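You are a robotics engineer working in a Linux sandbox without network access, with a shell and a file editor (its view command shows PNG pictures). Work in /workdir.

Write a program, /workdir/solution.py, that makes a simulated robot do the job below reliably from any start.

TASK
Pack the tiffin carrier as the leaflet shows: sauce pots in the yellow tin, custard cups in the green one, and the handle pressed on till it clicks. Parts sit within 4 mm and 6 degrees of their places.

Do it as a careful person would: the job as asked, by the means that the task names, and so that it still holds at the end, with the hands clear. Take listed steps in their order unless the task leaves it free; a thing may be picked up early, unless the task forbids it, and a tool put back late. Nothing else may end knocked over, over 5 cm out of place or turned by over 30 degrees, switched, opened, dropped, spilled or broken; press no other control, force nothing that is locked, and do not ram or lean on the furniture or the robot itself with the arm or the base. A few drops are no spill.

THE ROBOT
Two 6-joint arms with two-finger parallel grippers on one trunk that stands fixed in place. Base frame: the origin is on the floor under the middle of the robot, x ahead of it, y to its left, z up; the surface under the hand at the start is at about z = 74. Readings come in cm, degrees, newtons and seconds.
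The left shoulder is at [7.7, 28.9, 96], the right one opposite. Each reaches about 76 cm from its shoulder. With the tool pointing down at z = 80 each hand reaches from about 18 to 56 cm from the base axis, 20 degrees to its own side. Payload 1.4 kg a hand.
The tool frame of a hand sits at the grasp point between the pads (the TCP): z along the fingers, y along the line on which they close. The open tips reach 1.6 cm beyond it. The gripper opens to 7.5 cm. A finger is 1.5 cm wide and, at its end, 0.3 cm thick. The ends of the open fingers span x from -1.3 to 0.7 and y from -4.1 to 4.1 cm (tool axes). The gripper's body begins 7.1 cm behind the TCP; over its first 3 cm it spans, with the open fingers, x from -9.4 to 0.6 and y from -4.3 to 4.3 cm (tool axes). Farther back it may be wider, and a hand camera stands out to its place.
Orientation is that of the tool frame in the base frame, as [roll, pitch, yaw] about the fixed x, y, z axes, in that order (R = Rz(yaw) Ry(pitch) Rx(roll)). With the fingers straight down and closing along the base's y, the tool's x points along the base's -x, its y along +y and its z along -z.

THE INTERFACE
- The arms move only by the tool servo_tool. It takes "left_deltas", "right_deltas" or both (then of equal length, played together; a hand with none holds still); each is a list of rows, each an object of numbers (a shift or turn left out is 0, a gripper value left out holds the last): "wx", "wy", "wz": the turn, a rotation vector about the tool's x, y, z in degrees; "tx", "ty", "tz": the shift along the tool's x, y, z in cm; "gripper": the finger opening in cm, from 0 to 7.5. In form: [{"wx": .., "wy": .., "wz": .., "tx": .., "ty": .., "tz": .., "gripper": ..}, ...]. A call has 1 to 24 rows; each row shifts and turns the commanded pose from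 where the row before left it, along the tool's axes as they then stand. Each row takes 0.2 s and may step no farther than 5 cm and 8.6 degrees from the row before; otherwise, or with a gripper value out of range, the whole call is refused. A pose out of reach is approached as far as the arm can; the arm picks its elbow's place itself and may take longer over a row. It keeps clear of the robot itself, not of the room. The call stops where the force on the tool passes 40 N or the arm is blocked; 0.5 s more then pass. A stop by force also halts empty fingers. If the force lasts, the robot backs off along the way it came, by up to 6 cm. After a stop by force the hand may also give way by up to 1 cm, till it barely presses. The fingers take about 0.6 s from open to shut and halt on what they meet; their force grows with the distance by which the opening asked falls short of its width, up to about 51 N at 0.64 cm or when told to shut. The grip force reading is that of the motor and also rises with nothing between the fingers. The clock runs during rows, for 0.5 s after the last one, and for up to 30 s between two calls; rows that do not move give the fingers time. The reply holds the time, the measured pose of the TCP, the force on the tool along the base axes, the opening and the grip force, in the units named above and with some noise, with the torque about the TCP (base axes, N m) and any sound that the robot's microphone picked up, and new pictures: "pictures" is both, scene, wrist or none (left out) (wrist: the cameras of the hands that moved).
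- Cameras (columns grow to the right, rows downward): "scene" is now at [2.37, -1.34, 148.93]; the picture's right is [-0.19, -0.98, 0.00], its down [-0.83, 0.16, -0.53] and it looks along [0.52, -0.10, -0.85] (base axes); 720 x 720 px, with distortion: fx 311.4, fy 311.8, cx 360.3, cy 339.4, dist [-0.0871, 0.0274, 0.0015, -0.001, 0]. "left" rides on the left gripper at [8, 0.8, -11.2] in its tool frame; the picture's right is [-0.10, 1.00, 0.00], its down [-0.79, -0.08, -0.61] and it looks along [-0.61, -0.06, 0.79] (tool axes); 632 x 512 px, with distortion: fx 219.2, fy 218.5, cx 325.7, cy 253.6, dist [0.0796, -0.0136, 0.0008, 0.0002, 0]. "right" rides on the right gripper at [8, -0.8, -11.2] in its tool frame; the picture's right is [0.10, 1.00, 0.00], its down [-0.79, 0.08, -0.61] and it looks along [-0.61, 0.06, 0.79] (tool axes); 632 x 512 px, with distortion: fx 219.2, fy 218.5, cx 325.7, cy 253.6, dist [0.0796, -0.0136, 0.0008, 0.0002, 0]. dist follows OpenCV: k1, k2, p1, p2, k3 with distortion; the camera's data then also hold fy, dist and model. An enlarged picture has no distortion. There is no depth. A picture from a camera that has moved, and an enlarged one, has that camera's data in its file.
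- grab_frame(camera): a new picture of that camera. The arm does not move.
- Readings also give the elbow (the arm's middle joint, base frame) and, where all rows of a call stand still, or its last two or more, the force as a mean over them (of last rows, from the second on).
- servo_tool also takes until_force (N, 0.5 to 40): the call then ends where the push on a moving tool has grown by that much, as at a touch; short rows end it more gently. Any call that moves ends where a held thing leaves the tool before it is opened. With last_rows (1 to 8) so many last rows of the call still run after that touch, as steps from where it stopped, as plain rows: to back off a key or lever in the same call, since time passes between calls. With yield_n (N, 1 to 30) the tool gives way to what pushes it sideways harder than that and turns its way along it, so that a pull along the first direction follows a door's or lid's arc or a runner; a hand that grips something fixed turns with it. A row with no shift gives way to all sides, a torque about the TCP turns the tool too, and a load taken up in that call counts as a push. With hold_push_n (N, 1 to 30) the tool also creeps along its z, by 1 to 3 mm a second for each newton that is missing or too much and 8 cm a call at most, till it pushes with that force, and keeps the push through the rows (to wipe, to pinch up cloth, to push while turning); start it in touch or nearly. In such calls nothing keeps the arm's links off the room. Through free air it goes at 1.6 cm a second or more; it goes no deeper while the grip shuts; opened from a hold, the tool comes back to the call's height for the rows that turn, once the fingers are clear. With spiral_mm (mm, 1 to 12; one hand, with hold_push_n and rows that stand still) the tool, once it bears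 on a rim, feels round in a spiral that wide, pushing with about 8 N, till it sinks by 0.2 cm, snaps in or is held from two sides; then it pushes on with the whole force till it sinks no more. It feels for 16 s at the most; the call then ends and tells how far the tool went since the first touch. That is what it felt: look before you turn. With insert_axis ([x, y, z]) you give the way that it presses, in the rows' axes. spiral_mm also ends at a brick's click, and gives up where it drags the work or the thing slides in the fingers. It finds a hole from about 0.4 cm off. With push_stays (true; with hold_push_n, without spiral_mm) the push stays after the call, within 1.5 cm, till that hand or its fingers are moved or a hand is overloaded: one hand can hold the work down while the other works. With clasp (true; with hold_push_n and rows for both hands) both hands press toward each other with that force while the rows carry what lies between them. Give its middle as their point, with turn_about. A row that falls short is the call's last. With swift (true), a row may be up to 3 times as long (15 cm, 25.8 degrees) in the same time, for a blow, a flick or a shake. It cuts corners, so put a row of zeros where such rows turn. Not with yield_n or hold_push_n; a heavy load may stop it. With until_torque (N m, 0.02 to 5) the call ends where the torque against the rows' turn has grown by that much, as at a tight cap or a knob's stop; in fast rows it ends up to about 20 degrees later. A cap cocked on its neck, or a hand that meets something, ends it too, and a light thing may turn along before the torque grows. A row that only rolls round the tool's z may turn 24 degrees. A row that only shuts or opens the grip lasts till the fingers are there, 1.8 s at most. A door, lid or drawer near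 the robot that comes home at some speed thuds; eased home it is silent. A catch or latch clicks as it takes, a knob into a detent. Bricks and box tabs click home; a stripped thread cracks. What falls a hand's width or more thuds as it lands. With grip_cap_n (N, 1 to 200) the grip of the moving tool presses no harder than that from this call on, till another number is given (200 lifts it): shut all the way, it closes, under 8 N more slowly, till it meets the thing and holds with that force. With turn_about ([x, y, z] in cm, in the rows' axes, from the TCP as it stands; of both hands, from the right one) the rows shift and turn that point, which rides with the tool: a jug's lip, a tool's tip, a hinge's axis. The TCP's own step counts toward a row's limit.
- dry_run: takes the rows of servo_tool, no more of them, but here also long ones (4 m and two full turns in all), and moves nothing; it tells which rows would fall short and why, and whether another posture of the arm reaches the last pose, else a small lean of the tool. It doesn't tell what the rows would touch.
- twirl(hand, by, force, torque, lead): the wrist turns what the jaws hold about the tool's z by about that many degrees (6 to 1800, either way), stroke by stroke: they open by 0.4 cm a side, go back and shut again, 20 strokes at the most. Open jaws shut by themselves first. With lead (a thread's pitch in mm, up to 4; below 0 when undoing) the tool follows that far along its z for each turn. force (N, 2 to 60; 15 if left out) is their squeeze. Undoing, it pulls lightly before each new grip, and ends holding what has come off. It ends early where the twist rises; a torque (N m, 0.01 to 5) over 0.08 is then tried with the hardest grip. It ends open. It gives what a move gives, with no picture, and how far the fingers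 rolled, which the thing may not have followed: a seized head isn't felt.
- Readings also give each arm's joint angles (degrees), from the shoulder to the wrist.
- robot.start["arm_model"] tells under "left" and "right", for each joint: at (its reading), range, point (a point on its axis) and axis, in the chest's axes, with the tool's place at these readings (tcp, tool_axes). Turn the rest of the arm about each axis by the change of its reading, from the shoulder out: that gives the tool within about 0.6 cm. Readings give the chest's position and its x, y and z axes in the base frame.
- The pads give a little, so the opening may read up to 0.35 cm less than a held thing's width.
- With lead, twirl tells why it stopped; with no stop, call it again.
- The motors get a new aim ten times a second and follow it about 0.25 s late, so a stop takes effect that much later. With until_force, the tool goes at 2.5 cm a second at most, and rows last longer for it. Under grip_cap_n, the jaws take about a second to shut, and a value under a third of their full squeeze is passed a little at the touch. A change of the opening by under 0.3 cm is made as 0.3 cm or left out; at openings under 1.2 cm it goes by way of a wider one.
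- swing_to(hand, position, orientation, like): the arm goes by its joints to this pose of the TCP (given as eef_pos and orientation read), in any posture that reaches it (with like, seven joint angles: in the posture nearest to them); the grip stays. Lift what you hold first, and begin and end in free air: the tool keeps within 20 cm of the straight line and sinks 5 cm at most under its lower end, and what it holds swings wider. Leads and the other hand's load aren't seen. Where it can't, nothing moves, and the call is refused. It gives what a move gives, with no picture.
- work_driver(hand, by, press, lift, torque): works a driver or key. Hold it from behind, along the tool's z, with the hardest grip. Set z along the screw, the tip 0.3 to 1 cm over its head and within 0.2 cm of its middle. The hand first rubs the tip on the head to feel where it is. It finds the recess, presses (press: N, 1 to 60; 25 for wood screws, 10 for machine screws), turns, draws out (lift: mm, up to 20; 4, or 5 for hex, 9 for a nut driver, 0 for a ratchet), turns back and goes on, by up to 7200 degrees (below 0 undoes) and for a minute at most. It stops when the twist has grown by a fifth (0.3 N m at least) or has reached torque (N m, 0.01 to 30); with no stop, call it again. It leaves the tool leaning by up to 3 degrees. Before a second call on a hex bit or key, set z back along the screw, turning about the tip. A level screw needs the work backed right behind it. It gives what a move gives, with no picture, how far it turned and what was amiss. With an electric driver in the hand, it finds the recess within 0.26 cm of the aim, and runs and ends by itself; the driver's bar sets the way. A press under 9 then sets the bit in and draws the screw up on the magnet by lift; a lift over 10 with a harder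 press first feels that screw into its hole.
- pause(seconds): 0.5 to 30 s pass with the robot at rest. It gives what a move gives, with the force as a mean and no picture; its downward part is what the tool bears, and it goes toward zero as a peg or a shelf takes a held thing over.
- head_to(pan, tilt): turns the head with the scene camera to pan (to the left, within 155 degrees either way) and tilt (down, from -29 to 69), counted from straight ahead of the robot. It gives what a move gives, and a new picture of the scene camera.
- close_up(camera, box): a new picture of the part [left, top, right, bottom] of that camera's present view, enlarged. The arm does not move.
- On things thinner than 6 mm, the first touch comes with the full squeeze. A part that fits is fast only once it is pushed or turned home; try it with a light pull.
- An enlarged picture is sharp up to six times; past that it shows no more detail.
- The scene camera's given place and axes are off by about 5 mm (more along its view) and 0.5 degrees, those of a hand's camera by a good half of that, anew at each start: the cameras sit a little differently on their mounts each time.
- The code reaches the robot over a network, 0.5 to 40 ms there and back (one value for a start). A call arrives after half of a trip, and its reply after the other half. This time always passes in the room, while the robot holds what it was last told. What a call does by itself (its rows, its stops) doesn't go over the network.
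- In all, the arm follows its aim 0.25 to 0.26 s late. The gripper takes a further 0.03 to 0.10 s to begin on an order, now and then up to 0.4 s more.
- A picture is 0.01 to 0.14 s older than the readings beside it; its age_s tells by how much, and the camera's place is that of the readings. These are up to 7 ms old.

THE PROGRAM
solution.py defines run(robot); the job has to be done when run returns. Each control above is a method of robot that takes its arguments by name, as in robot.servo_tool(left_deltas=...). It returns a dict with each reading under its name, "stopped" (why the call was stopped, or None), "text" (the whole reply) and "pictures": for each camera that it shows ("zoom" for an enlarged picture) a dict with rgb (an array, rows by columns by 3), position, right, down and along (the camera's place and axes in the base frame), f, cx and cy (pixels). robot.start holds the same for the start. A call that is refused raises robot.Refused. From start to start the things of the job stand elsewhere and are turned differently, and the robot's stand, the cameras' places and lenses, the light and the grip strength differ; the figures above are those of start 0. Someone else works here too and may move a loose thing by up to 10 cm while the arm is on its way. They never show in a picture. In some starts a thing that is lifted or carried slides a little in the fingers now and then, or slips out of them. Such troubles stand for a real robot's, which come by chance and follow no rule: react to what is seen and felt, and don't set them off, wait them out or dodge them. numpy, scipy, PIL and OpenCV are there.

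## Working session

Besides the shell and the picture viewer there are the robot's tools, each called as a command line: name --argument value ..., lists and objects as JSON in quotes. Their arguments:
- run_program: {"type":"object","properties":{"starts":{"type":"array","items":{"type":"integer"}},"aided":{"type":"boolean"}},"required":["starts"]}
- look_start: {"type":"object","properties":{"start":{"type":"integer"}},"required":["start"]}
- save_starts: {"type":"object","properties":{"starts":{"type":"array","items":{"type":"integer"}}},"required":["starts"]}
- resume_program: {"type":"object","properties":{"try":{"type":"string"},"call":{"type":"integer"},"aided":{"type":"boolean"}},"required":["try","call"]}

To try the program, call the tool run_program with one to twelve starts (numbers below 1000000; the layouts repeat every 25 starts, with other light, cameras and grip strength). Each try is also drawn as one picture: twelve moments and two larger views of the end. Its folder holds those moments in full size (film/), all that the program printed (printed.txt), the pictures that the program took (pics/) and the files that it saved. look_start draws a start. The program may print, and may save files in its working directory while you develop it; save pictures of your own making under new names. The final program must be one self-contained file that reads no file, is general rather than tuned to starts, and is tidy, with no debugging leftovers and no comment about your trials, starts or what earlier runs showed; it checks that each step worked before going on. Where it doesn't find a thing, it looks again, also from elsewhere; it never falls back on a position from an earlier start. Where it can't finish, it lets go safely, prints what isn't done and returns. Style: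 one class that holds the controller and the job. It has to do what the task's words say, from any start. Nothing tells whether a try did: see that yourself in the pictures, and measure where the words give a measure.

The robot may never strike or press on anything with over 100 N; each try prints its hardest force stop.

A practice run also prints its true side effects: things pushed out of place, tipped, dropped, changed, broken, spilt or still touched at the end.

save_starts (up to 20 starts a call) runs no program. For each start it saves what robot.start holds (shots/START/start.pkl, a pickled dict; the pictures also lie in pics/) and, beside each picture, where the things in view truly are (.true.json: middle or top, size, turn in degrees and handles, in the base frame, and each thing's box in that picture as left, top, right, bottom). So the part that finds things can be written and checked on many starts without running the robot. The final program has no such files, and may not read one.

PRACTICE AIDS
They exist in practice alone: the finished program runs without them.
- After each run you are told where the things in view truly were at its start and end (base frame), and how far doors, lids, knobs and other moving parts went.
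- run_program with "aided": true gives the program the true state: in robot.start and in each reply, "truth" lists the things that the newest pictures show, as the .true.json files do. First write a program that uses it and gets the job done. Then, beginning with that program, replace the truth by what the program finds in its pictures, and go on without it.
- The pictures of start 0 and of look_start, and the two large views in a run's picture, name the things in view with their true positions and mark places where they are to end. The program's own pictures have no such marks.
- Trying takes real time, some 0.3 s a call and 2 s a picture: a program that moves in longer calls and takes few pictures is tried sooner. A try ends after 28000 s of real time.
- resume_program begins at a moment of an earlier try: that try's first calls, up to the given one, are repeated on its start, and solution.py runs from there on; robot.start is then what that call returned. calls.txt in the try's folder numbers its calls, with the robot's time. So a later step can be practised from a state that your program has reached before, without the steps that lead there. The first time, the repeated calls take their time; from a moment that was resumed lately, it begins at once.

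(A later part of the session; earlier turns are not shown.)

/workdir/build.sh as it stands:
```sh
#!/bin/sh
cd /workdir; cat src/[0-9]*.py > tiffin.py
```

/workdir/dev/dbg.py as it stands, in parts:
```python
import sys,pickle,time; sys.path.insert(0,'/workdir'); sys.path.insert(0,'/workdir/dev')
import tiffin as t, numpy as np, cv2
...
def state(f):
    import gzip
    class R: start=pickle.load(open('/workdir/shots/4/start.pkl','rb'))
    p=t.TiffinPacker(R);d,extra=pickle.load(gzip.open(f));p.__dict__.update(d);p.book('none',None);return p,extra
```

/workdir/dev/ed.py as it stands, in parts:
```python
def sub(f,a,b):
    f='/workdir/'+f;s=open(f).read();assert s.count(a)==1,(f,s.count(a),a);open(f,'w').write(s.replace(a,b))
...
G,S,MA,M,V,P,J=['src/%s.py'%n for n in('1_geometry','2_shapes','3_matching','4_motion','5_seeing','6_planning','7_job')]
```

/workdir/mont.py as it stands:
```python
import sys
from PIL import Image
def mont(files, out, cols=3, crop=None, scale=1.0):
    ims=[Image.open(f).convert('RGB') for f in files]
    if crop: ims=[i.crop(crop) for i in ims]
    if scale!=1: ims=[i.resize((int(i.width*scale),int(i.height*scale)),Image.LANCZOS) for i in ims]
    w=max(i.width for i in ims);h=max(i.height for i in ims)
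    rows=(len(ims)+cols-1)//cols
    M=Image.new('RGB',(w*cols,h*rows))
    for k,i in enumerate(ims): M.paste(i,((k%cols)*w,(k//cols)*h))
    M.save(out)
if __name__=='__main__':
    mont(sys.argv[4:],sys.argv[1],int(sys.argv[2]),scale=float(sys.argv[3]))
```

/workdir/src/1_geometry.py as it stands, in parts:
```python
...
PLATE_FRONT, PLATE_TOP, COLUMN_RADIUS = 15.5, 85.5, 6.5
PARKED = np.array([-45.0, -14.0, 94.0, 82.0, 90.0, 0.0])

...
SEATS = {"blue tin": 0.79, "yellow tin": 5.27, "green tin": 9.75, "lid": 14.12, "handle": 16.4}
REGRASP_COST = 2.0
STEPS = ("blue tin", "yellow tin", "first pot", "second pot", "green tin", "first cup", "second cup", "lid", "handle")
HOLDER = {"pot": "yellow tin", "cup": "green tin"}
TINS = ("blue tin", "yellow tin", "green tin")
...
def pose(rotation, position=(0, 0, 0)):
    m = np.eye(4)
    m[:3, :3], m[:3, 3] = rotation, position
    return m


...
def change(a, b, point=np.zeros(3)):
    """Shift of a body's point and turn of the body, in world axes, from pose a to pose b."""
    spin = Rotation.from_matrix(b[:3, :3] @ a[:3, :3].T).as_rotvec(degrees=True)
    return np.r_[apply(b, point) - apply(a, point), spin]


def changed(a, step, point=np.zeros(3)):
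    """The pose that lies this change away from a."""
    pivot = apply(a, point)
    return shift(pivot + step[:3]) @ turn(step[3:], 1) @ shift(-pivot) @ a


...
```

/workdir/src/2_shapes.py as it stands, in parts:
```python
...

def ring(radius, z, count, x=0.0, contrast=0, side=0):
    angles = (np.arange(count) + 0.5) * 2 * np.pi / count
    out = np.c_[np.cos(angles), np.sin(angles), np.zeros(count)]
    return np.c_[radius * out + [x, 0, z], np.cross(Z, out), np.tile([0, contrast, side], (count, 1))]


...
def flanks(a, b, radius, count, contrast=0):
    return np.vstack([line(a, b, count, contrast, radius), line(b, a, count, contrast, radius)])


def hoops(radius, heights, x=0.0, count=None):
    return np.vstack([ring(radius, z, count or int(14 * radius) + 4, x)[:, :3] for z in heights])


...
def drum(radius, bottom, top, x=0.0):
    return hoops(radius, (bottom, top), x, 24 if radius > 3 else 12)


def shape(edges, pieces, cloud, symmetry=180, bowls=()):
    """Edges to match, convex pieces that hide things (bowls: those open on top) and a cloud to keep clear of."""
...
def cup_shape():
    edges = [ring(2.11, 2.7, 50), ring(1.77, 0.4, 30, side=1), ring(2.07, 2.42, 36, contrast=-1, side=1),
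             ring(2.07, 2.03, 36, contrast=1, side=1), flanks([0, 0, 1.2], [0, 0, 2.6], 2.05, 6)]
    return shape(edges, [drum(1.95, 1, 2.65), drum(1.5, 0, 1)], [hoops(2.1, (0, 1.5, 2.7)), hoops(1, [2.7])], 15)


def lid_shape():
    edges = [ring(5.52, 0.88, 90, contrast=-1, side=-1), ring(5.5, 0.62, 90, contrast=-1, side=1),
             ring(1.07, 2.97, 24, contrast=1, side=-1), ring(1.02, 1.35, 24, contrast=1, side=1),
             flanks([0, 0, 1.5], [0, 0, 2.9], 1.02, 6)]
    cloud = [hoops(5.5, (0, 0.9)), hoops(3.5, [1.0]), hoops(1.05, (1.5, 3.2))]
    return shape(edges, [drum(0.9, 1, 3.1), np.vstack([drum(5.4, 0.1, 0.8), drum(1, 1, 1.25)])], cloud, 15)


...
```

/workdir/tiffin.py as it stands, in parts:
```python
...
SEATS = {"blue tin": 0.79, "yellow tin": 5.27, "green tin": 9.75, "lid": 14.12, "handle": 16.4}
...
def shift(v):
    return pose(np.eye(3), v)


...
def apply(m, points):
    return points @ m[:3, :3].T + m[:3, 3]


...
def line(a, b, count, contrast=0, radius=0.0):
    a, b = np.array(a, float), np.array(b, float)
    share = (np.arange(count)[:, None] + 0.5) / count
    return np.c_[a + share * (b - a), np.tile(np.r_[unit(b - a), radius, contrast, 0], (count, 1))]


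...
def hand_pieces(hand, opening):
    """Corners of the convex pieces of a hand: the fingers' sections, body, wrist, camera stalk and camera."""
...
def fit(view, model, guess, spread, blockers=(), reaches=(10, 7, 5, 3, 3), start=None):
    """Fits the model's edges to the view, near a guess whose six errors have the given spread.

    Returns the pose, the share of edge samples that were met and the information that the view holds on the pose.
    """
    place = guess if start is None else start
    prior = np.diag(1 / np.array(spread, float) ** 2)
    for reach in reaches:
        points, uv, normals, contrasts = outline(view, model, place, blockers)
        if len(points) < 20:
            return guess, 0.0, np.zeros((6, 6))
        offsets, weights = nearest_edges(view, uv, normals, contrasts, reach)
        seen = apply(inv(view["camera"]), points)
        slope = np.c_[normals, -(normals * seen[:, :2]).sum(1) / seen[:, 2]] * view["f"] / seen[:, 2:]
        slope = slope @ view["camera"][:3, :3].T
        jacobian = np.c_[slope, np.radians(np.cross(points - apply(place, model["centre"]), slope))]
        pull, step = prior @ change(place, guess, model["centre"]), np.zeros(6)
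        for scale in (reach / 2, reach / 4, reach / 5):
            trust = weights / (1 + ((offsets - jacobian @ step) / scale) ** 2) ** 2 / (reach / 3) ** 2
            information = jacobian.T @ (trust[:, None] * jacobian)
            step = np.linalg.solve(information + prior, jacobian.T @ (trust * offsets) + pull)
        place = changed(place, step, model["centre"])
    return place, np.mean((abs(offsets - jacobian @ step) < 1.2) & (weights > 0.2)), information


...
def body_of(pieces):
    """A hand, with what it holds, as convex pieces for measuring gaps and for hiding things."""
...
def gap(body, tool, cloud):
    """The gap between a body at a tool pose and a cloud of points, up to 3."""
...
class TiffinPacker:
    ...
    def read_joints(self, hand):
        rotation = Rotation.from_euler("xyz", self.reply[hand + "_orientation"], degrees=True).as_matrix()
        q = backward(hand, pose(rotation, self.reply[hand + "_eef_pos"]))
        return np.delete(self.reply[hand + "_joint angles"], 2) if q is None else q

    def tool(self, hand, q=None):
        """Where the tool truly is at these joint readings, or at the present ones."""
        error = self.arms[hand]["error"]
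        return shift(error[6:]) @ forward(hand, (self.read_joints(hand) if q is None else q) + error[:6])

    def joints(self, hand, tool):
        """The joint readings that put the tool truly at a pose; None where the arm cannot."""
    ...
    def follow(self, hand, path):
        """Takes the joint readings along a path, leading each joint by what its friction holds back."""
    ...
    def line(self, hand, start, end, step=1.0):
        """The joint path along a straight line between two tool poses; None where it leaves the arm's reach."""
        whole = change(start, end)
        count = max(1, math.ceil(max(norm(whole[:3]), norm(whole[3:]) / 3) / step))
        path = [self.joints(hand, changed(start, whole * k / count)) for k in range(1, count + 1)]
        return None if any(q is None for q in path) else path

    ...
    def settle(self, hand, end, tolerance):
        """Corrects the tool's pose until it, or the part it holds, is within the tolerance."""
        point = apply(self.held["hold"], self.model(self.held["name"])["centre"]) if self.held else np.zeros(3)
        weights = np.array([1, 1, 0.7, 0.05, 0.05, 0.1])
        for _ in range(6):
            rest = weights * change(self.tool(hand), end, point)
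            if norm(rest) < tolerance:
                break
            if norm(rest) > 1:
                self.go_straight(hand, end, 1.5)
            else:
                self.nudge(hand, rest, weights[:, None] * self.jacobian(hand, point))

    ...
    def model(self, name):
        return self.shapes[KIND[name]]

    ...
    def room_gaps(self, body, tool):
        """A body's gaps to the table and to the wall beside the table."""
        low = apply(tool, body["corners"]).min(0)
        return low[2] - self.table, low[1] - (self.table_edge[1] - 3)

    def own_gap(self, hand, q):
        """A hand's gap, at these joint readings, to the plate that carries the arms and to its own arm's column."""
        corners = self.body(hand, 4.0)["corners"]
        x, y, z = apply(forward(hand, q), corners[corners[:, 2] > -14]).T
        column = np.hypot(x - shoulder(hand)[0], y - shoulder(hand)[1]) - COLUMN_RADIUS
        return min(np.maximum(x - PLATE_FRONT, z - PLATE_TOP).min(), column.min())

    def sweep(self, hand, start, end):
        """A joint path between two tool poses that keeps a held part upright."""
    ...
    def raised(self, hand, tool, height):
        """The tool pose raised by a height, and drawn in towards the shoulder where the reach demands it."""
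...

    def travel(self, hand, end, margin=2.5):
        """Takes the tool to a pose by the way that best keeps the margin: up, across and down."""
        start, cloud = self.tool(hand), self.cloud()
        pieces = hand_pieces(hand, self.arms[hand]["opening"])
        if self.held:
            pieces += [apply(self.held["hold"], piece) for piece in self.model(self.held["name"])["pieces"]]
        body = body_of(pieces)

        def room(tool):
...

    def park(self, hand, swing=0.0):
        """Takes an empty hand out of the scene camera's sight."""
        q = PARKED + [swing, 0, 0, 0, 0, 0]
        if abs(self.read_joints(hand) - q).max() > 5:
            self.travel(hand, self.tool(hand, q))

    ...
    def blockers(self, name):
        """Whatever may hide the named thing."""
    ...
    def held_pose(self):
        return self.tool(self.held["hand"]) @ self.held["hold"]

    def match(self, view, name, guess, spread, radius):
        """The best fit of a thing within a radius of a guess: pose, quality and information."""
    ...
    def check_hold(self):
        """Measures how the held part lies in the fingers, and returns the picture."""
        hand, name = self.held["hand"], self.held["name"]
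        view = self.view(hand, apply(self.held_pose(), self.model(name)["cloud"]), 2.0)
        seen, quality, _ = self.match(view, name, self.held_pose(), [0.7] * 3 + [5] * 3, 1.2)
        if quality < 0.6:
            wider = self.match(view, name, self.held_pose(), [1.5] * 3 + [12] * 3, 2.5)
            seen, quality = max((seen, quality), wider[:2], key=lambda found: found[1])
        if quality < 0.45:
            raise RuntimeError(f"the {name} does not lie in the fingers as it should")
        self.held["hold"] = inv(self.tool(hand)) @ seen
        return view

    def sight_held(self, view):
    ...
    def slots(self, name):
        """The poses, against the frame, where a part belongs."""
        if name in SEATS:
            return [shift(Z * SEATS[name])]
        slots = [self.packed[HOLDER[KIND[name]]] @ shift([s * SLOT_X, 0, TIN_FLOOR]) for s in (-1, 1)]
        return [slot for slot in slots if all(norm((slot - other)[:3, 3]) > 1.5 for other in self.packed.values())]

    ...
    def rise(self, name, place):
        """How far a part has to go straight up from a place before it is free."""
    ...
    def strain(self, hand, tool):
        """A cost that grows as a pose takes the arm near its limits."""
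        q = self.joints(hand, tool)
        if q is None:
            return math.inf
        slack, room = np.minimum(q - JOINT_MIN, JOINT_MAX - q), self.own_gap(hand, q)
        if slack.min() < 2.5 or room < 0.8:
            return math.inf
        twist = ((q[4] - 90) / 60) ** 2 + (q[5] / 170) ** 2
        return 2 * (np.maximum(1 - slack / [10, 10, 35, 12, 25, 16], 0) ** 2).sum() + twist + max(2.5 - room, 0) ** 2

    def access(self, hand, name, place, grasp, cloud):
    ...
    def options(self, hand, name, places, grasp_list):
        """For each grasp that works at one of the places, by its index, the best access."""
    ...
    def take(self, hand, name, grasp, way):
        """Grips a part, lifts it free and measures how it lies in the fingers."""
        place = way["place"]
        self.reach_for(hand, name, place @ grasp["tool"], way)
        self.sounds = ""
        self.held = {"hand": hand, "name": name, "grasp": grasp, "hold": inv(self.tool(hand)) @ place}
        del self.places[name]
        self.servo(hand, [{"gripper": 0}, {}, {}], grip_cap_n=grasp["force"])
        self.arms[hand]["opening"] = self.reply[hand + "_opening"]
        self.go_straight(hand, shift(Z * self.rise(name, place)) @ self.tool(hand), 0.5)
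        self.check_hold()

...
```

```bash
cd /workdir; awk '/PLAN handle/{c++} c>=1' runs/025_start2/log.txt | grep -v "err [rl]" | cut -c1-150 | head -84
```

```text
593   654s PLAN handle right grasp [-0.5 -1.1  4.8] lean 28 relay [35.6 -0.  73.9] yaw -135 cost 3.1 2.6s
596   664s   travel right [ 55.  -47.7  79.8] rest [-0.2 -0.2 -0.2 -0.3  0.1 -1.6] q [-17.  51.  73.  33.  96.  -3.]
597   664s   fit#288 hand handle q0.74 d [ 0.1  -0.21  0.24  3.98 -1.24 -0.56] 
599   666s   settle 2 from [-0.16 -0.53 -1.94  1.18 -0.52 -2.12] to [-0.06 -0.01  0.08 -0.17  0.12  0.08] fr [1.  1.1 0.9 1.  1.1 1. ]
600   666s   fit#289 hand handle q0.75 d [-0.1  -0.18 -0.02  2.34 -0.55 -0.31] 
601   668s   straight rest [-0.07  0.13 -0.34  0.25  0.1   0.13] open 3.17 grip 0.1
602   668s   fit#290 hand handle q0.68 d [-0.01  0.1  -0.04  1.58 -0.51 -0.05] 
603   669s   settle 1 from [-0.09  0.2  -0.76  0.81 -0.08  0.13] to [ 0.11 -0.02 -0.02  0.12 -0.49  0.16] fr [1.  1.1 0.9 1.  1.1 1. ]
605   672s   straight rest [ 0.34 -0.17  0.72 -0.39 -1.02  0.06] open 1.87 grip 49.9
606   672s   fit#291 hand handle q0.70 d [-0.08 -0.01 -0.    0.95 -0.43 -0.44] 
609   685s   travel right [31.8  2.9 78.2] rest [ 0.2  0.1 -0.3 -0.2 -0.2  0.1] q [ 49.  31. 113.  11.  88.   5.]
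610   685s   fit#292 hand handle q0.71 d [ 0.01  0.02 -0.03  0.58  0.48  0.03] 
611   686s   settle 1 from [ 0.19  0.08 -2.5  -0.77 -0.68  0.05] to [-0.02  0.15  0.03  0.27  0.07  0.03] fr [1.  1.1 0.9 1.  1.1 1. ]
612   688s   straight rest [-0.12 -0.1  -0.16 -0.28  0.22 -0.01] open 1.87 grip 49.9
614   690s   straight rest [-0.16 -0.18 -0.14 -0.58  0.42  0.15] open 3.17 grip 0.0
616   699s   travel right [ 21.5 -47.5 106.9] rest [ 0.4  0.1 -0.3  1.4 -0.7  0.2] q [-45. -15.  94.  82.  92.  -0.]
618   699s SURVEY missing [] table 73.07 frame [ 0.8 -0.4 -0.8] 1; handle [ 0.6 -0.1 -0.8] -1
618   699s PLAN handle right grasp [-0.2 -1.   4.9] lean 8 direct [ 46.5 -13.6  89.5] yaw 113 cost 1.7 0.3s
620   709s   travel right [32.7  3.4 79.2] rest [ 0.3 -0.1 -0.4 -0.8 -1.   0.3] q [51. 57. 61. 68. 92.  8.]
621   709s   fit#293 hand handle q0.52 d [-0.09  0.06  0.01 -1.3  -0.19  2.56] 
621   709s TROUBLE the handle is not where it was
623   717s   travel right [ 21.5 -47.5 106.9] rest [-0.4  0.3 -0.5  1.6  1.6 -0.5] q [-45. -15.  94.  80.  90.  -0.]
625   717s SURVEY missing [] table 73.07 frame [ 0.8 -0.4 -0.8] 1; handle [ 0.6 -0.1 -0.8] -1
625   717s PLAN handle right grasp [-0.2 -1.   4.9] lean 8 direct [ 46.5 -13.6  89.5] yaw 113 cost 1.8 3.6s
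627   730s   travel right [32.7  3.4 79.2] rest [ 0.3  0.6 -0.3  1.  -0.8  0.5] q [51. 57. 61. 69. 94.  8.]
628   730s   fit#294 hand handle q0.35 d [-0.08 -0.01  0.04  0.4  -1.1   1.23] 
628   730s TROUBLE the handle is not where it was
630   739s   travel right [ 21.5 -47.5 106.9] rest [-0.4  0.3 -0.5  1.8  1.8 -0.4] q [-45. -15.  94.  80.  90.  -0.]
632   739s SURVEY missing [] table 73.07 frame [ 0.8 -0.4 -0.8] 1; handle [ 0.6 -0.1 -0.8] -1
632   739s PLAN handle left grasp [-0.7 -1.   4.8] lean 45 direct [ 46.5 -13.6  89.5] yaw 113 cost 2.8 4.9s
635   753s   travel left [32.5  2.9 78.8] rest [ 0.2  0.5  0.6 -0.4  1.   0.4] q [ 59.  44.  94.  57. 134. 107.]
636   753s   fit#295 hand handle q0.73 d [-0.34  0.17  0.57  1.3   1.06 -0.94] 
637   754s   settle 1 from [-0.06  0.6  -0.85  0.61  1.78 -0.61] to [ 0.02 -0.1  -0.12 -0.72  0.76 -0.31] fr [0.9 1.  0.6 1.  1.1 0.9]
638   754s   fit#296 hand handle q0.75 d [ 0.11  0.16 -0.01  0.36  0.5   0.24] 
639   756s   straight rest [-0.1   0.02  0.05 -0.3  -0.05  0.29] open 3.17 grip 0.0
640   756s   fit#297 hand handle q0.71 d [ 0.01 -0.03 -0.04  0.03  0.07  0.1 ] 
641   757s   settle 1 from [-0.09 -0.   -0.38 -0.31 -0.03  0.33] to [ 0.08 -0.08  0.12  0.05 -0.16 -0.76] fr [0.9 1.  0.6 1.  1.1 0.8]
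643   760s   straight rest [ 0.23 -0.44  0.27 -0.8  -0.72 -0.05] open 1.87 grip 49.9
644   760s   fit#298 hand handle q0.72 d [-0.08  0.1  -0.03  0.36  0.43  0.15] 
644   760s TROUBLE the left arm has no clear way
645   760s   fit#299 hand handle q0.74 d [ 0.   -0.   -0.   -0.03  0.03 -0.04] 
646   766s   travel left [42.9  7.8 77.9] rest [-0.   0.1 -0.4 -0.   0.   0.3] q [ 39.  29. 123.  -9. 118.  26.]
647   766s   fit#300 hand handle q0.74 d [ 0.    0.   -0.01  0.02  0.06  0.1 ] 
648   767s   settle 1 from [-0.02  0.08 -2.56 -0.04 -0.05  0.17] to [ 0.04 -0.06 -0.04 -0.27 -0.13 -0.14] fr [0.9 1.  0.6 1.  1.1 0.8]
649   768s   straight rest [-0.11  0.13 -0.12  0.17  0.52  0.  ] open 1.87 grip 50.1
651   772s   straight rest [-0.   -0.08 -0.01  0.24  0.27  0.01] open 3.17 grip 0.0
653   779s   travel left [ 22.7  45.8 106.9] rest [ 0.5  0.3 -0.   0.3  0.1 -0.3] q [-46. -15.  95.  83.  90.  -0.]
655   779s SURVEY missing [] table 73.07 frame [ 0.8 -0.4 -0.8] 1; handle [ 0.6 -0.3 -0.8] -0
655   779s PLAN handle left grasp [-0.7 -1.   4.9] lean 46 direct [ 46.5 -13.6  89.5] yaw 113 cost 2.1 1.9s
657   788s   travel left [42.9  7.8 78.9] rest [-0.3  0.8 -0.4  0.2  0.9 -0. ] q [ 37.  27. 128. -16. 112.  28.]
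658   788s   fit#301 hand handle q0.45 d [-0.05 -0.44 -0.6   1.7   0.51  0.55] 
658   788s TROUBLE the handle is not where it was
660   795s   travel left [ 22.7  45.8 106.9] rest [0.3 0.1 0.1 0.1 0.8 0. ] q [-46. -15.  95.  82.  89.  -1.]
662   795s SURVEY missing [] table 73.07 frame [ 0.8 -0.4 -0.8] 1; handle [ 0.5 -0.2 -0.7] -0
662   795s PLAN handle left grasp [-0.5 -1.1  4.9] lean 31 direct [ 46.5 -13.6  89.5] yaw 113 cost 1.3 1.5s
664   804s   travel left [43.   7.8 79.2] rest [-0.2  0.6 -0.2  0.1  0.6 -0.2] q [ 33.  29. 113.   9. 102.  28.]
665   804s   fit#302 hand handle q0.65 d [-0.08 -0.39 -0.47 -1.19  2.01  0.66] 
666   806s   settle 1 from [-0.12  0.32 -2.72 -0.85  2.07  0.51] to [ 0.11 -0.09  0.05 -0.14 -0.12  0.41] fr [0.9 1.  0.6 1.  1.1 0.8]
667   806s   fit#303 hand handle q0.77 d [ 0.14  0.12 -0.03 -2.19  0.89  0.08] 
668   807s   straight rest [-0.2   0.12 -0.13  0.2   0.34  0.09] open 3.17 grip 0.1
669   807s   fit#304 hand handle q0.70 d [ 0.01 -0.06 -0.05 -1.09  0.26 -0.15] 
670   808s   settle 1 from [-0.19  0.08 -0.57 -0.18  0.48  0.04] to [ 0.03 -0.01 -0.01 -0.07  0.   -0.49] fr [0.9 1.  0.6 1.  1.1 0.8]
672   811s   straight rest [ 0.63 -0.43  0.69 -0.79 -1.4  -0.11] open 1.87 grip 50.0
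673   811s   fit#305 hand handle q0.71 d [-0.03  0.   -0.04 -0.58  0.31 -0.02] 
675   820s   travel left [ 45.2 -13.6  96.9] rest [ 0.1  0.2 -0.8  0.2  0.2 -0.1] q [ 63.  47.  83. -25. 143. -75.]
676   820s   fit#306 scene frame q0.52 d [ 0.05 -0.01 -0.03 -0.   -0.05  0.11]  [ 0.8 -0.4 -0.9] 1
677   820s   fit#307 hand handle q0.70 d [ 0.05  0.   -0.01  0.02 -0.23  0.37] 
678   820s   fit#308 hand frame q0.35 d [-0.99 -0.06  0.71  0.61  0.6  -0.27] 
678   820s   fit#309 scene handle q0.73 d [ 0.77  0.   -0.55  0.27 -0.27 -1.7 ]  [ 0.3 -0.1 -0.8] 0
680   823s   settle 2 from [-0.38  0.16 -0.59 -0.64  0.08  0.6 ] to [-0.01  0.06 -0.15  0.87 -0.04  0.22] fr [0.9 1.  0.6 1.  1.1 1.3]
681   823s   fit#310 scene frame q0.48 d [-0.01  0.01  0.   -0.    0.    0.62]  [ 0.8 -0.4 -0.9] 1
682   823s   fit#311 hand handle q0.71 d [-0.01  0.    0.   -0.03  0.09 -0.06] 
683   823s   fit#312 hand frame q0.30 d [-0.59 -0.09  0.43 -0.02  0.4   0.06] 
683   823s TROUBLE the frame is not where it was
684   824s   straight rest [ 0.06 -0.17  1.11 -1.1  -0.53 -0.06] open 1.87 grip 49.7
685   824s   fit#313 hand handle q0.78 d [-0.01 -0.01 -0.   -0.06  0.11 -0.13] 
687   833s   travel left [40.6  7.8 78.3] rest [-0.2  0.1 -0.7  0.3  0.6 -0.3] q [ 27.  29. 116.   8.  74. -12.]
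688   833s   fit#314 hand handle q0.71 d [ 0.01  0.01  0.04 -0.07 -0.32  0.1 ] 
689   834s   settle 1 from [-0.21  0.06 -2.94  0.4   0.89 -0.39] to [ 0.03 -0.08  0.   -0.08  0.22  0.16] fr [0.9 1.  0.6 1.  1.1 1.3]
690   836s   straight rest [-0.01  0.03 -0.07  0.19 -0.   -0.13] open 1.87 grip 49.9
692   839s   straight rest [-0.01 -0.03  0.1   0.4   0.06 -0.25] open 3.17 grip 0.1
694   846s   travel left [ 21.9  45.8 106.8] rest [ 0.6  0.2 -0.3 -0.1  0.1  0.1] q [-46. -15.  94.  83.  90.  -1.]
696   846s SURVEY missing [] table 73.07 frame [ 0.8 -0.4 -0.8] 1; handle [ 0.5 -0.2 -0.8] -0
696   846s PLAN handle left grasp [-0.5 -1.1  4.8] lean 30 direct [ 46.5 -13.6  89.5] yaw 113 cost 1.5 2.4s
```

```bash
cd /workdir; d=runs/025_start2; python3 mont.py /tmp/m.png 3 0.8 $d/f293.jpg $d/f294.jpg $d/f301.jpg $d/f306.jpg $d/f308.jpg $d/f309.jpg
```

```text
(no output)
```

View /tmp/m.png

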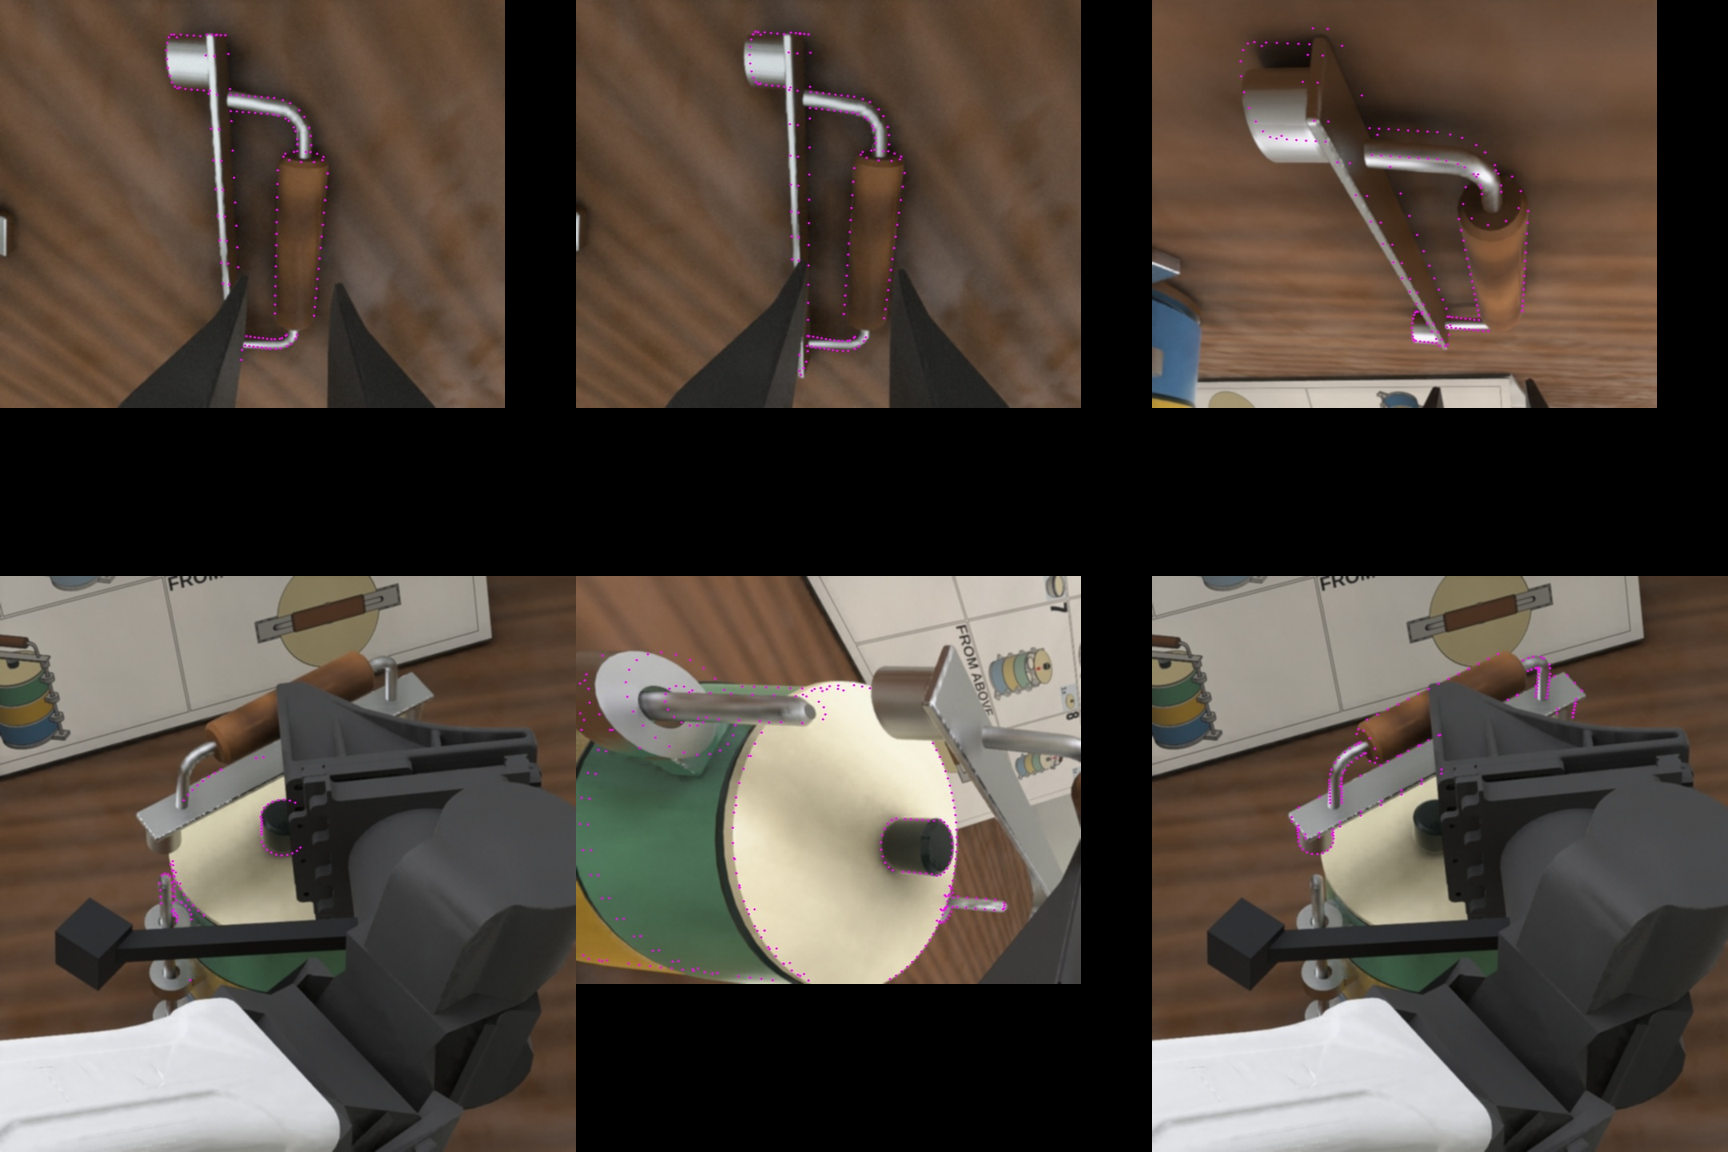

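```bash
cd /workdir; grep -B8 -A3 "no clear way" runs/025_start5/log.txt | grep -v "err [rl]" | cut -c1-140 | head -24; grep "PLAN" runs/025_start5/log.txt | tail -12 | cut -c1-150; grep -h -B3 "left the tool" runs/0[12]*/log.txt | grep -v "err [rl]" | cut -c1-130 | tail -30
```

```text
441   515s   fit#197 hand second cup q0.76 d [ 0.   -0.04 -0.04 -0.23 -0.09 -0.  ] 
442   516s   straight rest [ 0.19  0.13 -0.19  0.19 -0.26  0.15] open 5.59 grip 0.0
443   516s   fit#198 hand second cup q0.77 d [ 0.07 -0.16 -0.03 -0.11  0.01 -0.  ] 
447   520s   settle 4 from [ 0.26 -0.01 -0.61  0.16 -0.27 -0.06] to [ 0.03 -0.01  0.12 -0.23  0.03 -0.39] fr [1.  1.3 0.7 1.  1.1 1.4]
449   525s   straight rest [ 0.42  0.04  0.35  0.22 -0.96 -0.07] open 4.11 grip 7.1
450   525s   fit#199 hand second cup q0.70 d [ 0.01 -0.12  0.2   0.16 -0.05 -0.  ] 
450   525s TROUBLE the right arm has no clear way
451   525s   fit#200 hand second cup q0.72 d [-0.    0.    0.01  0.01  0.06 -0.  ] 
452   527s   travel right [ 54.8 -11.8  80.2] rest [ 0.1  0.  -0.1  0.4  0.2  0.2] q [12. 66. 46. 66. 81. 90.]
453   527s   fit#201 hand second cup q0.72 d [ 0.   -0.   -0.01 -0.04 -0.06 -0.  ] 
--
466   550s   fit#203 hand second cup q0.72 d [ 0.16 -0.32 -0.02 -0.02 -0.36 -0.  ] 
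467   551s   straight rest [-0.08 -0.06 -0.08  0.31  0.01  0.26] open 5.59 grip 0.0
468   551s   fit#204 hand second cup q0.75 d [ 0.05 -0.05 -0.04 -0.15 -0.17  0.  ] 
469   552s   settle 1 from [-0.04 -0.1  -0.51  0.27 -0.04  0.23] to [ 0.14  0.01  0.09  0.58 -0.47  0.24] fr [1.  1.3 0.7 1.  1.1 1.4]
471   556s   straight rest [ 0.08  0.1   0.14  0.32 -0.54 -0.  ] open 4.07 grip 13.3
472   556s   fit#205 hand second cup q0.74 d [-0.12 -0.02  0.29  0.15 -0.26 -0.01] 
472   556s TROUBLE the right arm has no clear way
473   556s   fit#206 hand second cup q0.71 d [-0.   -0.   -0.   -0.06  0.1  -0.  ] 
474   558s   travel right [ 54.9 -13.9  80.2] rest [-0.1 -0.1 -0.3 -0.3  0.1 -0.4] q [  9.  60.  58.  59.  81. 103.]
475   558s   fit#207 hand second cup q0.72 d [ 0.    0.01  0.01  0.15 -0.1  -0.  ] 
186   237s PLAN first pot right grasp [-0.3  0.   3.1] lean 8 direct [41.6 -7.  80.7] yaw -60 cost 0.1 2.0s
235   290s PLAN second pot left grasp [-0.2  0.   3. ] lean 0 relay [32.9  2.  74.7] yaw 0 cost 0.0 1.8s
258   331s PLAN second pot right grasp [-0.3  0.   3.1] lean 8 direct [ 44.2 -11.5  80.7] yaw -60 cost 0.1 1.5s
318   393s PLAN green tin right grasp [-0.  -0.4  3.2] lean 16 direct [43.  -9.3 84.4] yaw -60 cost 0.1 0.2s
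379   450s PLAN first cup right grasp [-0.   0.   2.9] lean 8 direct [41.7 -7.  85.2] yaw -60 cost 0.1 1.3s
435   504s PLAN second cup right grasp [-0.   0.   2.9] lean 8 direct [41.7 -7.  85.2] yaw -60 cost 0.8 1.0s
461   540s PLAN second cup right grasp [-0.   0.   2.9] lean 8 direct [41.7 -7.  85.2] yaw -60 cost 1.0 1.0s
487   575s PLAN second cup right grasp [-0.   0.   2.9] lean 8 direct [41.7 -7.  85.2] yaw -60 cost 0.5 1.0s
504   602s PLAN second cup right grasp [-0.2  0.   2.8] lean 0 direct [41.7 -7.  85.2] yaw -60 cost 0.7 1.1s
544   643s PLAN lid right grasp [-0.3  0.   3.3] lean 8 direct [43.  -9.3 88.8] yaw -60 cost 0.1 0.7s
606   698s PLAN lid right grasp [-0.4  0.   3.3] lean 18 direct [43.  -9.3 88.8] yaw -60 cost 0.1 0.8s
658   745s PLAN handle right grasp [-0.2 -0.9  5.3] lean 26 direct [43.2 -9.3 91.1] yaw -59 cost 2.5 0.3s
208   248s   fit#84 hand first pot q0.92 d [-0.05 -0.01 -0.01 -0.16  0.21 -0.  ] 
209   249s   settle 1 from [-0.12 -0.17 -0.61 -0.36  0.39  0.06] to [ 0.14  0.01  0.14  0.13 -0.4  -0.07]
211   254s TROUBLE the right arm was stopped: stopped in row 7 (right hand): the held thing left the tool; the commanded pose is n
--
285   370s   settle 1 from [-0.02 -0.17 -0.39  0.06  0.01 -0.35] to [-0.02 -0.04 -0.1  -0.09  0.16  0.05]
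287   374s   straight rest [ 0.15  0.22  0.21  0.56 -0.57  0.1 ] open 4.08
288   374s   fit#112 hand second pot q0.86 d [-0.    0.02  0.19 -0.19  0.27  0.  ] 
289   377s TROUBLE the right arm was stopped: stopped in row 6 (right hand): the held thing left the tool; the commanded pose is n
--
496   589s   settle 1 from [-0.18  0.22 -0.62 -0.09  0.36  0.56] to [ 0.11  0.01 -0.12 -0.13 -0.33  0.45] fr [1.  1.3 0.6 1.  1.1 
498   593s   straight rest [ 0.21  0.02  0.04  0.06 -0.69 -0.02] open 4.11 grip 8.0
499   593s   fit#211 hand second cup q0.72 d [-0.1  -0.01  0.18  0.37 -0.15 -0.01] 
500   595s TROUBLE the right arm was stopped: stopped in row 3 (right hand): the held thing left the tool; the commanded pose is n
```

```bash
cd /workdir; cat > dev/w1.py <<'E'
from dbg import *
from tiffin import *
import glob
def probe(f,prev):
    p,_=state(f);_,(name,goals)=state(prev)
    hand=p.held['hand'];grasp=dict(p.held['grasp'],tool=inv(p.held['hold']));way=p.options(hand,name,goals,{0:grasp}).get(0)
    end=shift(Z*p.rise(name,way['place']))@way['place']@grasp['tool'];start=p.tool(hand)
    print(name,'start',start[:3,3].round(1),p.joints(hand,start).round(0),'end',end[:3,3].round(1),p.joints(hand,end).round(0))
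    print({n:w[:3,3].round(1).tolist() for n,w in p.places.items()})
    cloud=p.cloud();pieces=hand_pieces(hand,p.arms[hand]['opening'])+[apply(p.held['hold'],x) for x in p.model(name)['pieces']];body=body_of(pieces)
    room=lambda tool:min(gap(body,tool,cloud),*p.room_gaps(body,tool))
    g=lambda path:None if path is None else round(min(room(p.tool(hand,q)) for q in path),1)
    U=[(h,p.raised(hand,start,h)) for h in (0,4,8,13,19)];D=[(h,p.raised(hand,end,h)) for h in (0,4,8,13,19)]
    print('ups',[(h,None if v is None else (v[:3,3].round(0).tolist(),g(p.line(hand,start,v,1.5)))) for h,v in U])
    print('downs',[(h,None if v is None else (v[:3,3].round(0).tolist(),g(p.line(hand,v,end,1.5)))) for h,v in D])
    for h,u in U:
        if u is not None: print(h,[g(p.sweep(hand,u,d)) for _,d in D if d is not None])
    return p,hand,end
if __name__=='__main__':
  probe('runs/025_start2/s644_trouble.pkz','runs/025_start2/s632_handle.pkz')
  probe('runs/025_start5/s450_trouble.pkz','runs/025_start5/s435_second_cup.pkz')
  probe('runs/025_start5/s472_trouble.pkz','runs/025_start5/s461_second_cup.pkz')
E
python3 dev/w1.py
```

```text
handle start [32.2  3.4 77.8] [ 58.  44.  94.  59. 132. 106.] end [ 45.4 -13.4  96.7] [ 61.  45. 101. -55. 130. -93.]
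{'peg board': [46.3, -45.3, 73.1], 'frame': [46.5, -13.6, 73.1]}
ups [(0, ([32.0, 3.0, 78.0], np.float64(2.8))), (4, ([32.0, 3.0, 82.0], 3.0)), (8, ([32.0, 3.0, 86.0], 3.0)), (13, ([32.0, 3.0, 91.0], 3.0)), (19, None)]
downs [(0, ([45.0, -13.0, 97.0], np.float64(1.2))), (4, ([45.0, -13.0, 101.0], np.float64(1.2))), (8, ([45.0, -13.0, 105.0], np.float64(1.2))), (13, ([45.0, -13.0, 110.0], np.float64(1.2))), (19, ([45.0, -13.0, 116.0], np.float64(1.2)))]
0 [np.float64(-0.9), np.float64(-0.9), np.float64(-0.8), np.float64(-0.8), np.float64(-0.9)]
4 [np.float64(-0.9), np.float64(-0.8), np.float64(-0.8), np.float64(-0.8), np.float64(-0.6)]
8 [np.float64(-0.8), np.float64(-0.7), np.float64(-0.7), np.float64(-0.5), np.float64(-0.4)]
13 [np.float64(-0.9), np.float64(-0.9), np.float64(-0.6), np.float64(-0.5), np.float64(-0.5)]
second cup start [ 54.3 -12.5  80.1] [11. 66. 47. 66. 80. 89.] end [41.6 -6.9 93.2] [23. 34. 74. 71. 80. 86.]
{'lid': [54.8, -24.9, 74.7], 'handle': [52.7, -50.9, 75.8], 'peg board': [56.9, -35.5, 74.7], 'frame': [43.0, -9.3, 74.7]}
ups [(0, ([54.0, -12.0, 80.0], np.float64(2.0))), (4, ([54.0, -12.0, 84.0], np.float64(2.0))), (8, ([52.0, -14.0, 88.0], np.float64(0.8))), (13, ([49.0, -15.0, 93.0], np.float64(-0.2))), (19, ([45.0, -16.0, 99.0], np.float64(-0.4)))]
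downs [(0, ([42.0, -7.0, 93.0], np.float64(1.2))), (4, ([42.0, -7.0, 97.0], np.float64(1.2))), (8, ([39.0, -9.0, 101.0], np.float64(1.2))), (13, None), (19, None)]
0 [np.float64(-0.7), np.float64(-0.6), np.float64(-0.3)]
4 [np.float64(-0.7), np.float64(-0.3), np.float64(-0.1)]
8 [np.float64(-0.7), np.float64(-0.1), np.float64(0.1)]
13 [np.float64(-0.2), np.float64(-0.0), np.float64(-0.1)]
19 [np.float64(1.2), np.float64(2.5), 3.0]
second cup start [ 54.4 -12.   80.1] [12. 67. 44. 68. 81. 90.] end [41.6 -7.  93.1] [23. 35. 73. 72. 81. 86.]
{'lid': [54.8, -24.9, 74.7], 'handle': [52.7, -50.9, 75.8], 'peg board': [56.9, -35.5, 74.7], 'frame': [43.0, -9.3, 74.7]}
ups [(0, ([54.0, -12.0, 80.0], np.float64(1.9))), (4, ([52.0, -13.0, 84.0], np.float64(0.4))), (8, ([52.0, -13.0, 88.0], np.float64(1.1))), (13, ([49.0, -14.0, 93.0], np.float64(-0.2))), (19, ([45.0, -15.0, 99.0], np.float64(-0.4)))]
downs [(0, ([42.0, -7.0, 93.0], np.float64(1.2))), (4, ([42.0, -7.0, 97.0], np.float64(1.2))), (8, ([39.0, -9.0, 101.0], np.float64(1.2))), (13, None), (19, None)]
0 [np.float64(-0.7), np.float64(-0.5), np.float64(-0.3)]
4 [np.float64(-0.8), np.float64(-0.5), np.float64(-0.3)]
8 [np.float64(-0.7), np.float64(-0.1), np.float64(-0.1)]
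13 [np.float64(-0.2), np.float64(-0.1), np.float64(-0.1)]
19 [np.float64(1.2), np.float64(2.5), 3.0]
```

```bash
cd /workdir; cp -r src src_bak025; cat dev/ed.py; cat > /tmp/e.py <<'E'
import sys;sys.path.insert(0,'/workdir/dev')
from ed import *
sub(G,'REGRASP_COST = 2.0\n','REGRASP_COST = 2.0\nSIZE_ERROR = 0.005\n')
sub(S,'''def ring(radius, z, count, x=0.0, contrast=0, side=0):''','''def ring(radius, z, count, x=0.0, contrast=0, side=0, rounding=0.0):''')
sub(S,'np.tile([0, contrast, side], (count, 1))]','np.tile([rounding, contrast, side], (count, 1))]')
sub(S,'''    edges = [ring(2.11, 2.7, 50), ring(1.77, 0.4, 30, side=1), ring(2.07, 2.42, 36, contrast=-1, side=1),
             ring(2.07, 2.03, 36, contrast=1, side=1), flanks([0, 0, 1.2], [0, 0, 2.6], 2.05, 6)]
    return shape(edges, [drum(1.95, 1, 2.65), drum(1.5, 0, 1)], [hoops(2.1, (0, 1.5, 2.7)), hoops(1, [2.7])], 15)
''','''    edges = [ring(2.11, 2.7, 50), ring(1.95, 2.7, 40, side=1), ring(1.9, 2.32, 40, side=-1),
             ring(2.08, 2.44, 36, contrast=-1, side=1), ring(2.08, 2.05, 36, contrast=1, side=1),
             ring(1.3, 0.95, 30, side=1, rounding=0.68), flanks([0, 0, 1.2], [0, 0, 2.6], 2.09, 6)]
    cloud = [hoops(2.1, (0, 1.5, 2.7)), hoops(1, [2.7])]
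    return shape(edges, [drum(1.98, 1.2, 2.65), drum(1.4, 0, 1.2)], cloud, 15, bowls=[0])
''')
sub(S,'''ring(5.52, 0.88, 90, contrast=-1, side=-1), ring(5.5, 0.62, 90, contrast=-1, side=1),''','''ring(5.52, 0.88, 90, contrast=-1), ring(5.51, 0.62, 60, contrast=-1, side=1),''')
sub(S,'''ring(1.07, 2.97, 24, contrast=1, side=-1), ring(1.02, 1.35, 24, contrast=1, side=1),
             flanks([0, 0, 1.5], [0, 0, 2.9], 1.02, 6)]''','''ring(1.04, 3.02, 24, contrast=1, side=-1), ring(1.04, 1.37, 24, contrast=1, side=1),
             flanks([0, 0, 1.5], [0, 0, 2.9], 1.04, 6)]''')
sub(MA,'''    Returns the pose, the share of edge samples that were met and the information that the view holds on the pose.
''','''    Blur makes a thing look a little larger or smaller than it is, so its size is a seventh unknown.
    Returns the pose, the share of edge samples that were met and the information that the view holds on the pose.
''')
sub(MA,'''prior = np.diag(1 / np.array(spread, float) ** 2)''','''prior = np.diag(1 / np.r_[spread, SIZE_ERROR] ** 2)''')
sub(MA,'''        jacobian = np.c_[slope, np.radians(np.cross(points - apply(place, model["centre"]), slope))]
        pull, step = prior @ change(place, guess, model["centre"]), np.zeros(6)
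''','''        levers = points - apply(place, model["centre"])
        jacobian = np.c_[slope, np.radians(np.cross(levers, slope)), (levers * slope).sum(1)]
        pull, step = prior @ np.r_[change(place, guess, model["centre"]), 0], np.zeros(7)
''')
sub(MA,'''        place = changed(place, step, model["centre"])
    return place, np.mean((abs(offsets - jacobian @ step) < 1.2) & (weights > 0.2)), information
''','''        place = changed(place, step[:6], model["centre"])
    information -= np.outer(information[6], information[6]) / (information[6, 6] + prior[6, 6])
    return place, np.mean((abs(offsets - jacobian @ step) < 1.2) & (weights > 0.2)), information[:6, :6]
''')
# hold
sub(V,'''        seen, quality, _ = self.match(view, name, self.held_pose(), [0.7] * 3 + [5] * 3, 1.2)
        if quality < 0.6:
            wider = self.match(view, name, self.held_pose(), [1.5] * 3 + [12] * 3, 2.5)
            seen, quality = max((seen, quality), wider[:2], key=lambda found: found[1])
        if quality < 0.45:
''','''        seen, quality = self.held_pose(), 0.0
        if self.held["measured"]:
            quality = fit(view, self.model(name), seen, [0.003] * 3 + [0.03] * 3, self.blockers(name), (3, 3))[1]
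        for enough, spread, radius in ((0.75, [0.7] * 3 + [5] * 3, 1.2), (0.6, [1.5] * 3 + [12] * 3, 2.5)):
            if quality < enough:
                slid = self.match(view, name, self.held_pose(), spread, radius)
                seen, quality = slid[:2] if slid[1] > quality + 0.08 else (seen, quality)
        if quality < 0.42:
''')
sub(V,'''        """Measures how the held part lies in the fingers, and returns the picture."""''','''        """Measures how the held part lies in the fingers; the old measure stands unless a new one fits better."""''')
sub(V,'''        self.held["hold"] = inv(self.tool(hand)) @ seen
        return view
''','''        self.held.update(hold=inv(self.tool(hand)) @ seen, measured=True)
''')
sub(J,'''"hold": inv(self.tool(hand)) @ place}''','''"hold": inv(self.tool(hand)) @ place, "measured": False}''')
# motion
a=open(M).read();i=a.index('    def travel(');j=a.index('    def park(')
a=a[:i]+'''    def route(self, hand, end, margin, detours):
        """The joint path to a tool pose that best keeps the margin: up, across and down; None if there is none."""
        start, cloud = self.tool(hand), self.cloud()
        pieces = hand_pieces(hand, self.arms[hand]["opening"])
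        if self.held:
            pieces += [apply(self.held["hold"], piece) for piece in self.model(self.held["name"])["pieces"]]
        body = body_of(pieces)

        def room(tool):
            return min(gap(body, tool, cloud), *self.room_gaps(body, tool))

        tightest = min(room(start), room(end), 1.0) - 0.5

        def price(path):
            total = 0.0 if path else math.inf
            for q in path or ():
                clear = room(self.tool(hand, q))
                if clear < tightest:
                    return math.inf
                total += 10 * max(margin - clear, 0) ** 3 + 10 * max(2 - self.own_gap(hand, q), 0) ** 3
                total += (max(q[2] - 140, 0) / 5) ** 2
            return total

        def ways_out(tool):
            for height in (0, 4, 8, 13, 19):
                top = self.raised(hand, tool, height)
                up = None if top is None else self.line(hand, tool, top, 1.5)
                cost = height + price(up)
                for aside in [np.zeros(3), *detours] if cost < math.inf else ():
                    onward = self.line(hand, top, shift(aside) @ top, 1.5) if aside.any() else []
                    if onward is not None:
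                        yield cost + (norm(aside) + price(onward) if onward else 0), shift(aside) @ top, up + onward

        least, best = math.inf, None
        pairs = sorted(itertools.product(ways_out(start), ways_out(end)), key=lambda pair: pair[0][0] + pair[1][0])
        for (up_cost, top, up), (down_cost, over, down) in pairs[:300]:
            if up_cost + down_cost >= least:
                break
            across = self.sweep(hand, top, over)
            cost = up_cost + down_cost + price(across)
            if cost < least:
                least, best = cost, up + across + down[-2::-1] + [self.joints(hand, end)]
        return best

    def travel(self, hand, end, margin=2.5):
        path = self.route(hand, end, margin, ()) or self.route(hand, end, margin, hoops(12, (0, 7), count=6))
        if path is None:
            raise RuntimeError(f"the {hand} arm has no clear way")
        self.follow(hand, path)

'''+a[j:]
open(M,'w').write(a)
sub(M,'''        for _ in range(6):
            rest = weights''','''        tolerance *= 1 + max(STRETCHED - self.read_joints(hand)[2], 0) / 12
        for _ in range(6):
            rest = weights''')
sub(G,'PARKED = ','STRETCHED = 55.0  # under this elbow angle, small moves grow rough\nPARKED = ')
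sub(P,'''        return 2 * (np.maximum(1 - slack / [10, 10, 35, 12, 25, 16], 0) ** 2).sum() + twist + max(2.5 - room, 0) ** 2
''','''        limits = 2 * (np.maximum(1 - slack / [10, 10, 35, 12, 25, 16], 0) ** 2).sum()
        return limits + twist + (max(STRETCHED - q[2], 0) / 8) ** 2 + max(2.5 - room, 0) ** 2
''')
sub(P,'''        if name in SEATS:
            return [shift(Z * SEATS[name])]
''','''        if name == "lid":
            return [shift([*self.packed["green tin"][:2, 3], SEATS[name]])]
        if name in SEATS:
            return [shift(Z * SEATS[name])]
''')
E
python3 /tmp/e.py && ./build.sh && cat > /tmp/t.py <<'E'
import sys;sys.path.insert(0,'/workdir/dev')
from w1 import *
for a,b in (('runs/025_start2/s644_trouble.pkz','runs/025_start2/s632_handle.pkz'),('runs/025_start5/s450_trouble.pkz','runs/025_start5/s435_second_cup.pkz'),('runs/025_start5/s472_trouble.pkz','runs/025_start5/s461_second_cup.pkz')):
    import io,contextlib
    with contextlib.redirect_stdout(io.StringIO()): p,hand,end=probe(a,b)
    t0=time.time();print(p.route(hand,end,2.5,()) is None,time.time()-t0);r=p.route(hand,end,2.5,hoops(12,(0,7),count=6));print(time.time()-t0)
    print([p.tool(hand,q)[:3,3].round(0).tolist() for q in r[::4]])
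E
python3 /tmp/t.py
```

```text
def sub(f,a,b):
    f='/workdir/'+f;s=open(f).read();assert s.count(a)==1,(f,s.count(a),a);open(f,'w').write(s.replace(a,b))
def between(f,a,b,new):
    f='/workdir/'+f;s=open(f).read();i=s.index(a);j=s.index(b,i) if b else len(s);open(f,'w').write(s[:i]+new+s[j:])
G,S,MA,M,V,P,J=['src/%s.py'%n for n in('1_geometry','2_shapes','3_matching','4_motion','5_seeing','6_planning','7_job')]
True 0.11126208305358887
1.1620604991912842
[[32.0, 3.0, 78.0], [37.0, 6.0, 78.0], [43.0, 9.0, 78.0], [43.0, 9.0, 78.0], [43.0, 8.0, 79.0], [44.0, 6.0, 81.0], [45.0, 4.0, 85.0], [46.0, 2.0, 90.0], [47.0, -0.0, 96.0], [47.0, -1.0, 102.0], [46.0, -1.0, 106.0], [45.0, -1.0, 108.0], [45.0, -6.0, 105.0], [45.0, -11.0, 102.0], [45.0, -13.0, 98.0]]
True 0.054253578186035156
0.3246896266937256
[[54.0, -12.0, 80.0], [54.0, -17.0, 83.0], [54.0, -22.0, 86.0], [53.0, -24.0, 89.0], [45.0, -20.0, 95.0], [42.0, -17.0, 97.0], [42.0, -11.0, 97.0], [42.0, -7.0, 96.0]]
True 0.04621005058288574
0.22867345809936523
[[54.0, -12.0, 80.0], [54.0, -17.0, 83.0], [54.0, -22.0, 86.0], [53.0, -23.0, 89.0], [45.0, -20.0, 95.0], [42.0, -17.0, 97.0], [42.0, -11.0, 97.0], [42.0, -7.0, 96.0]]
```

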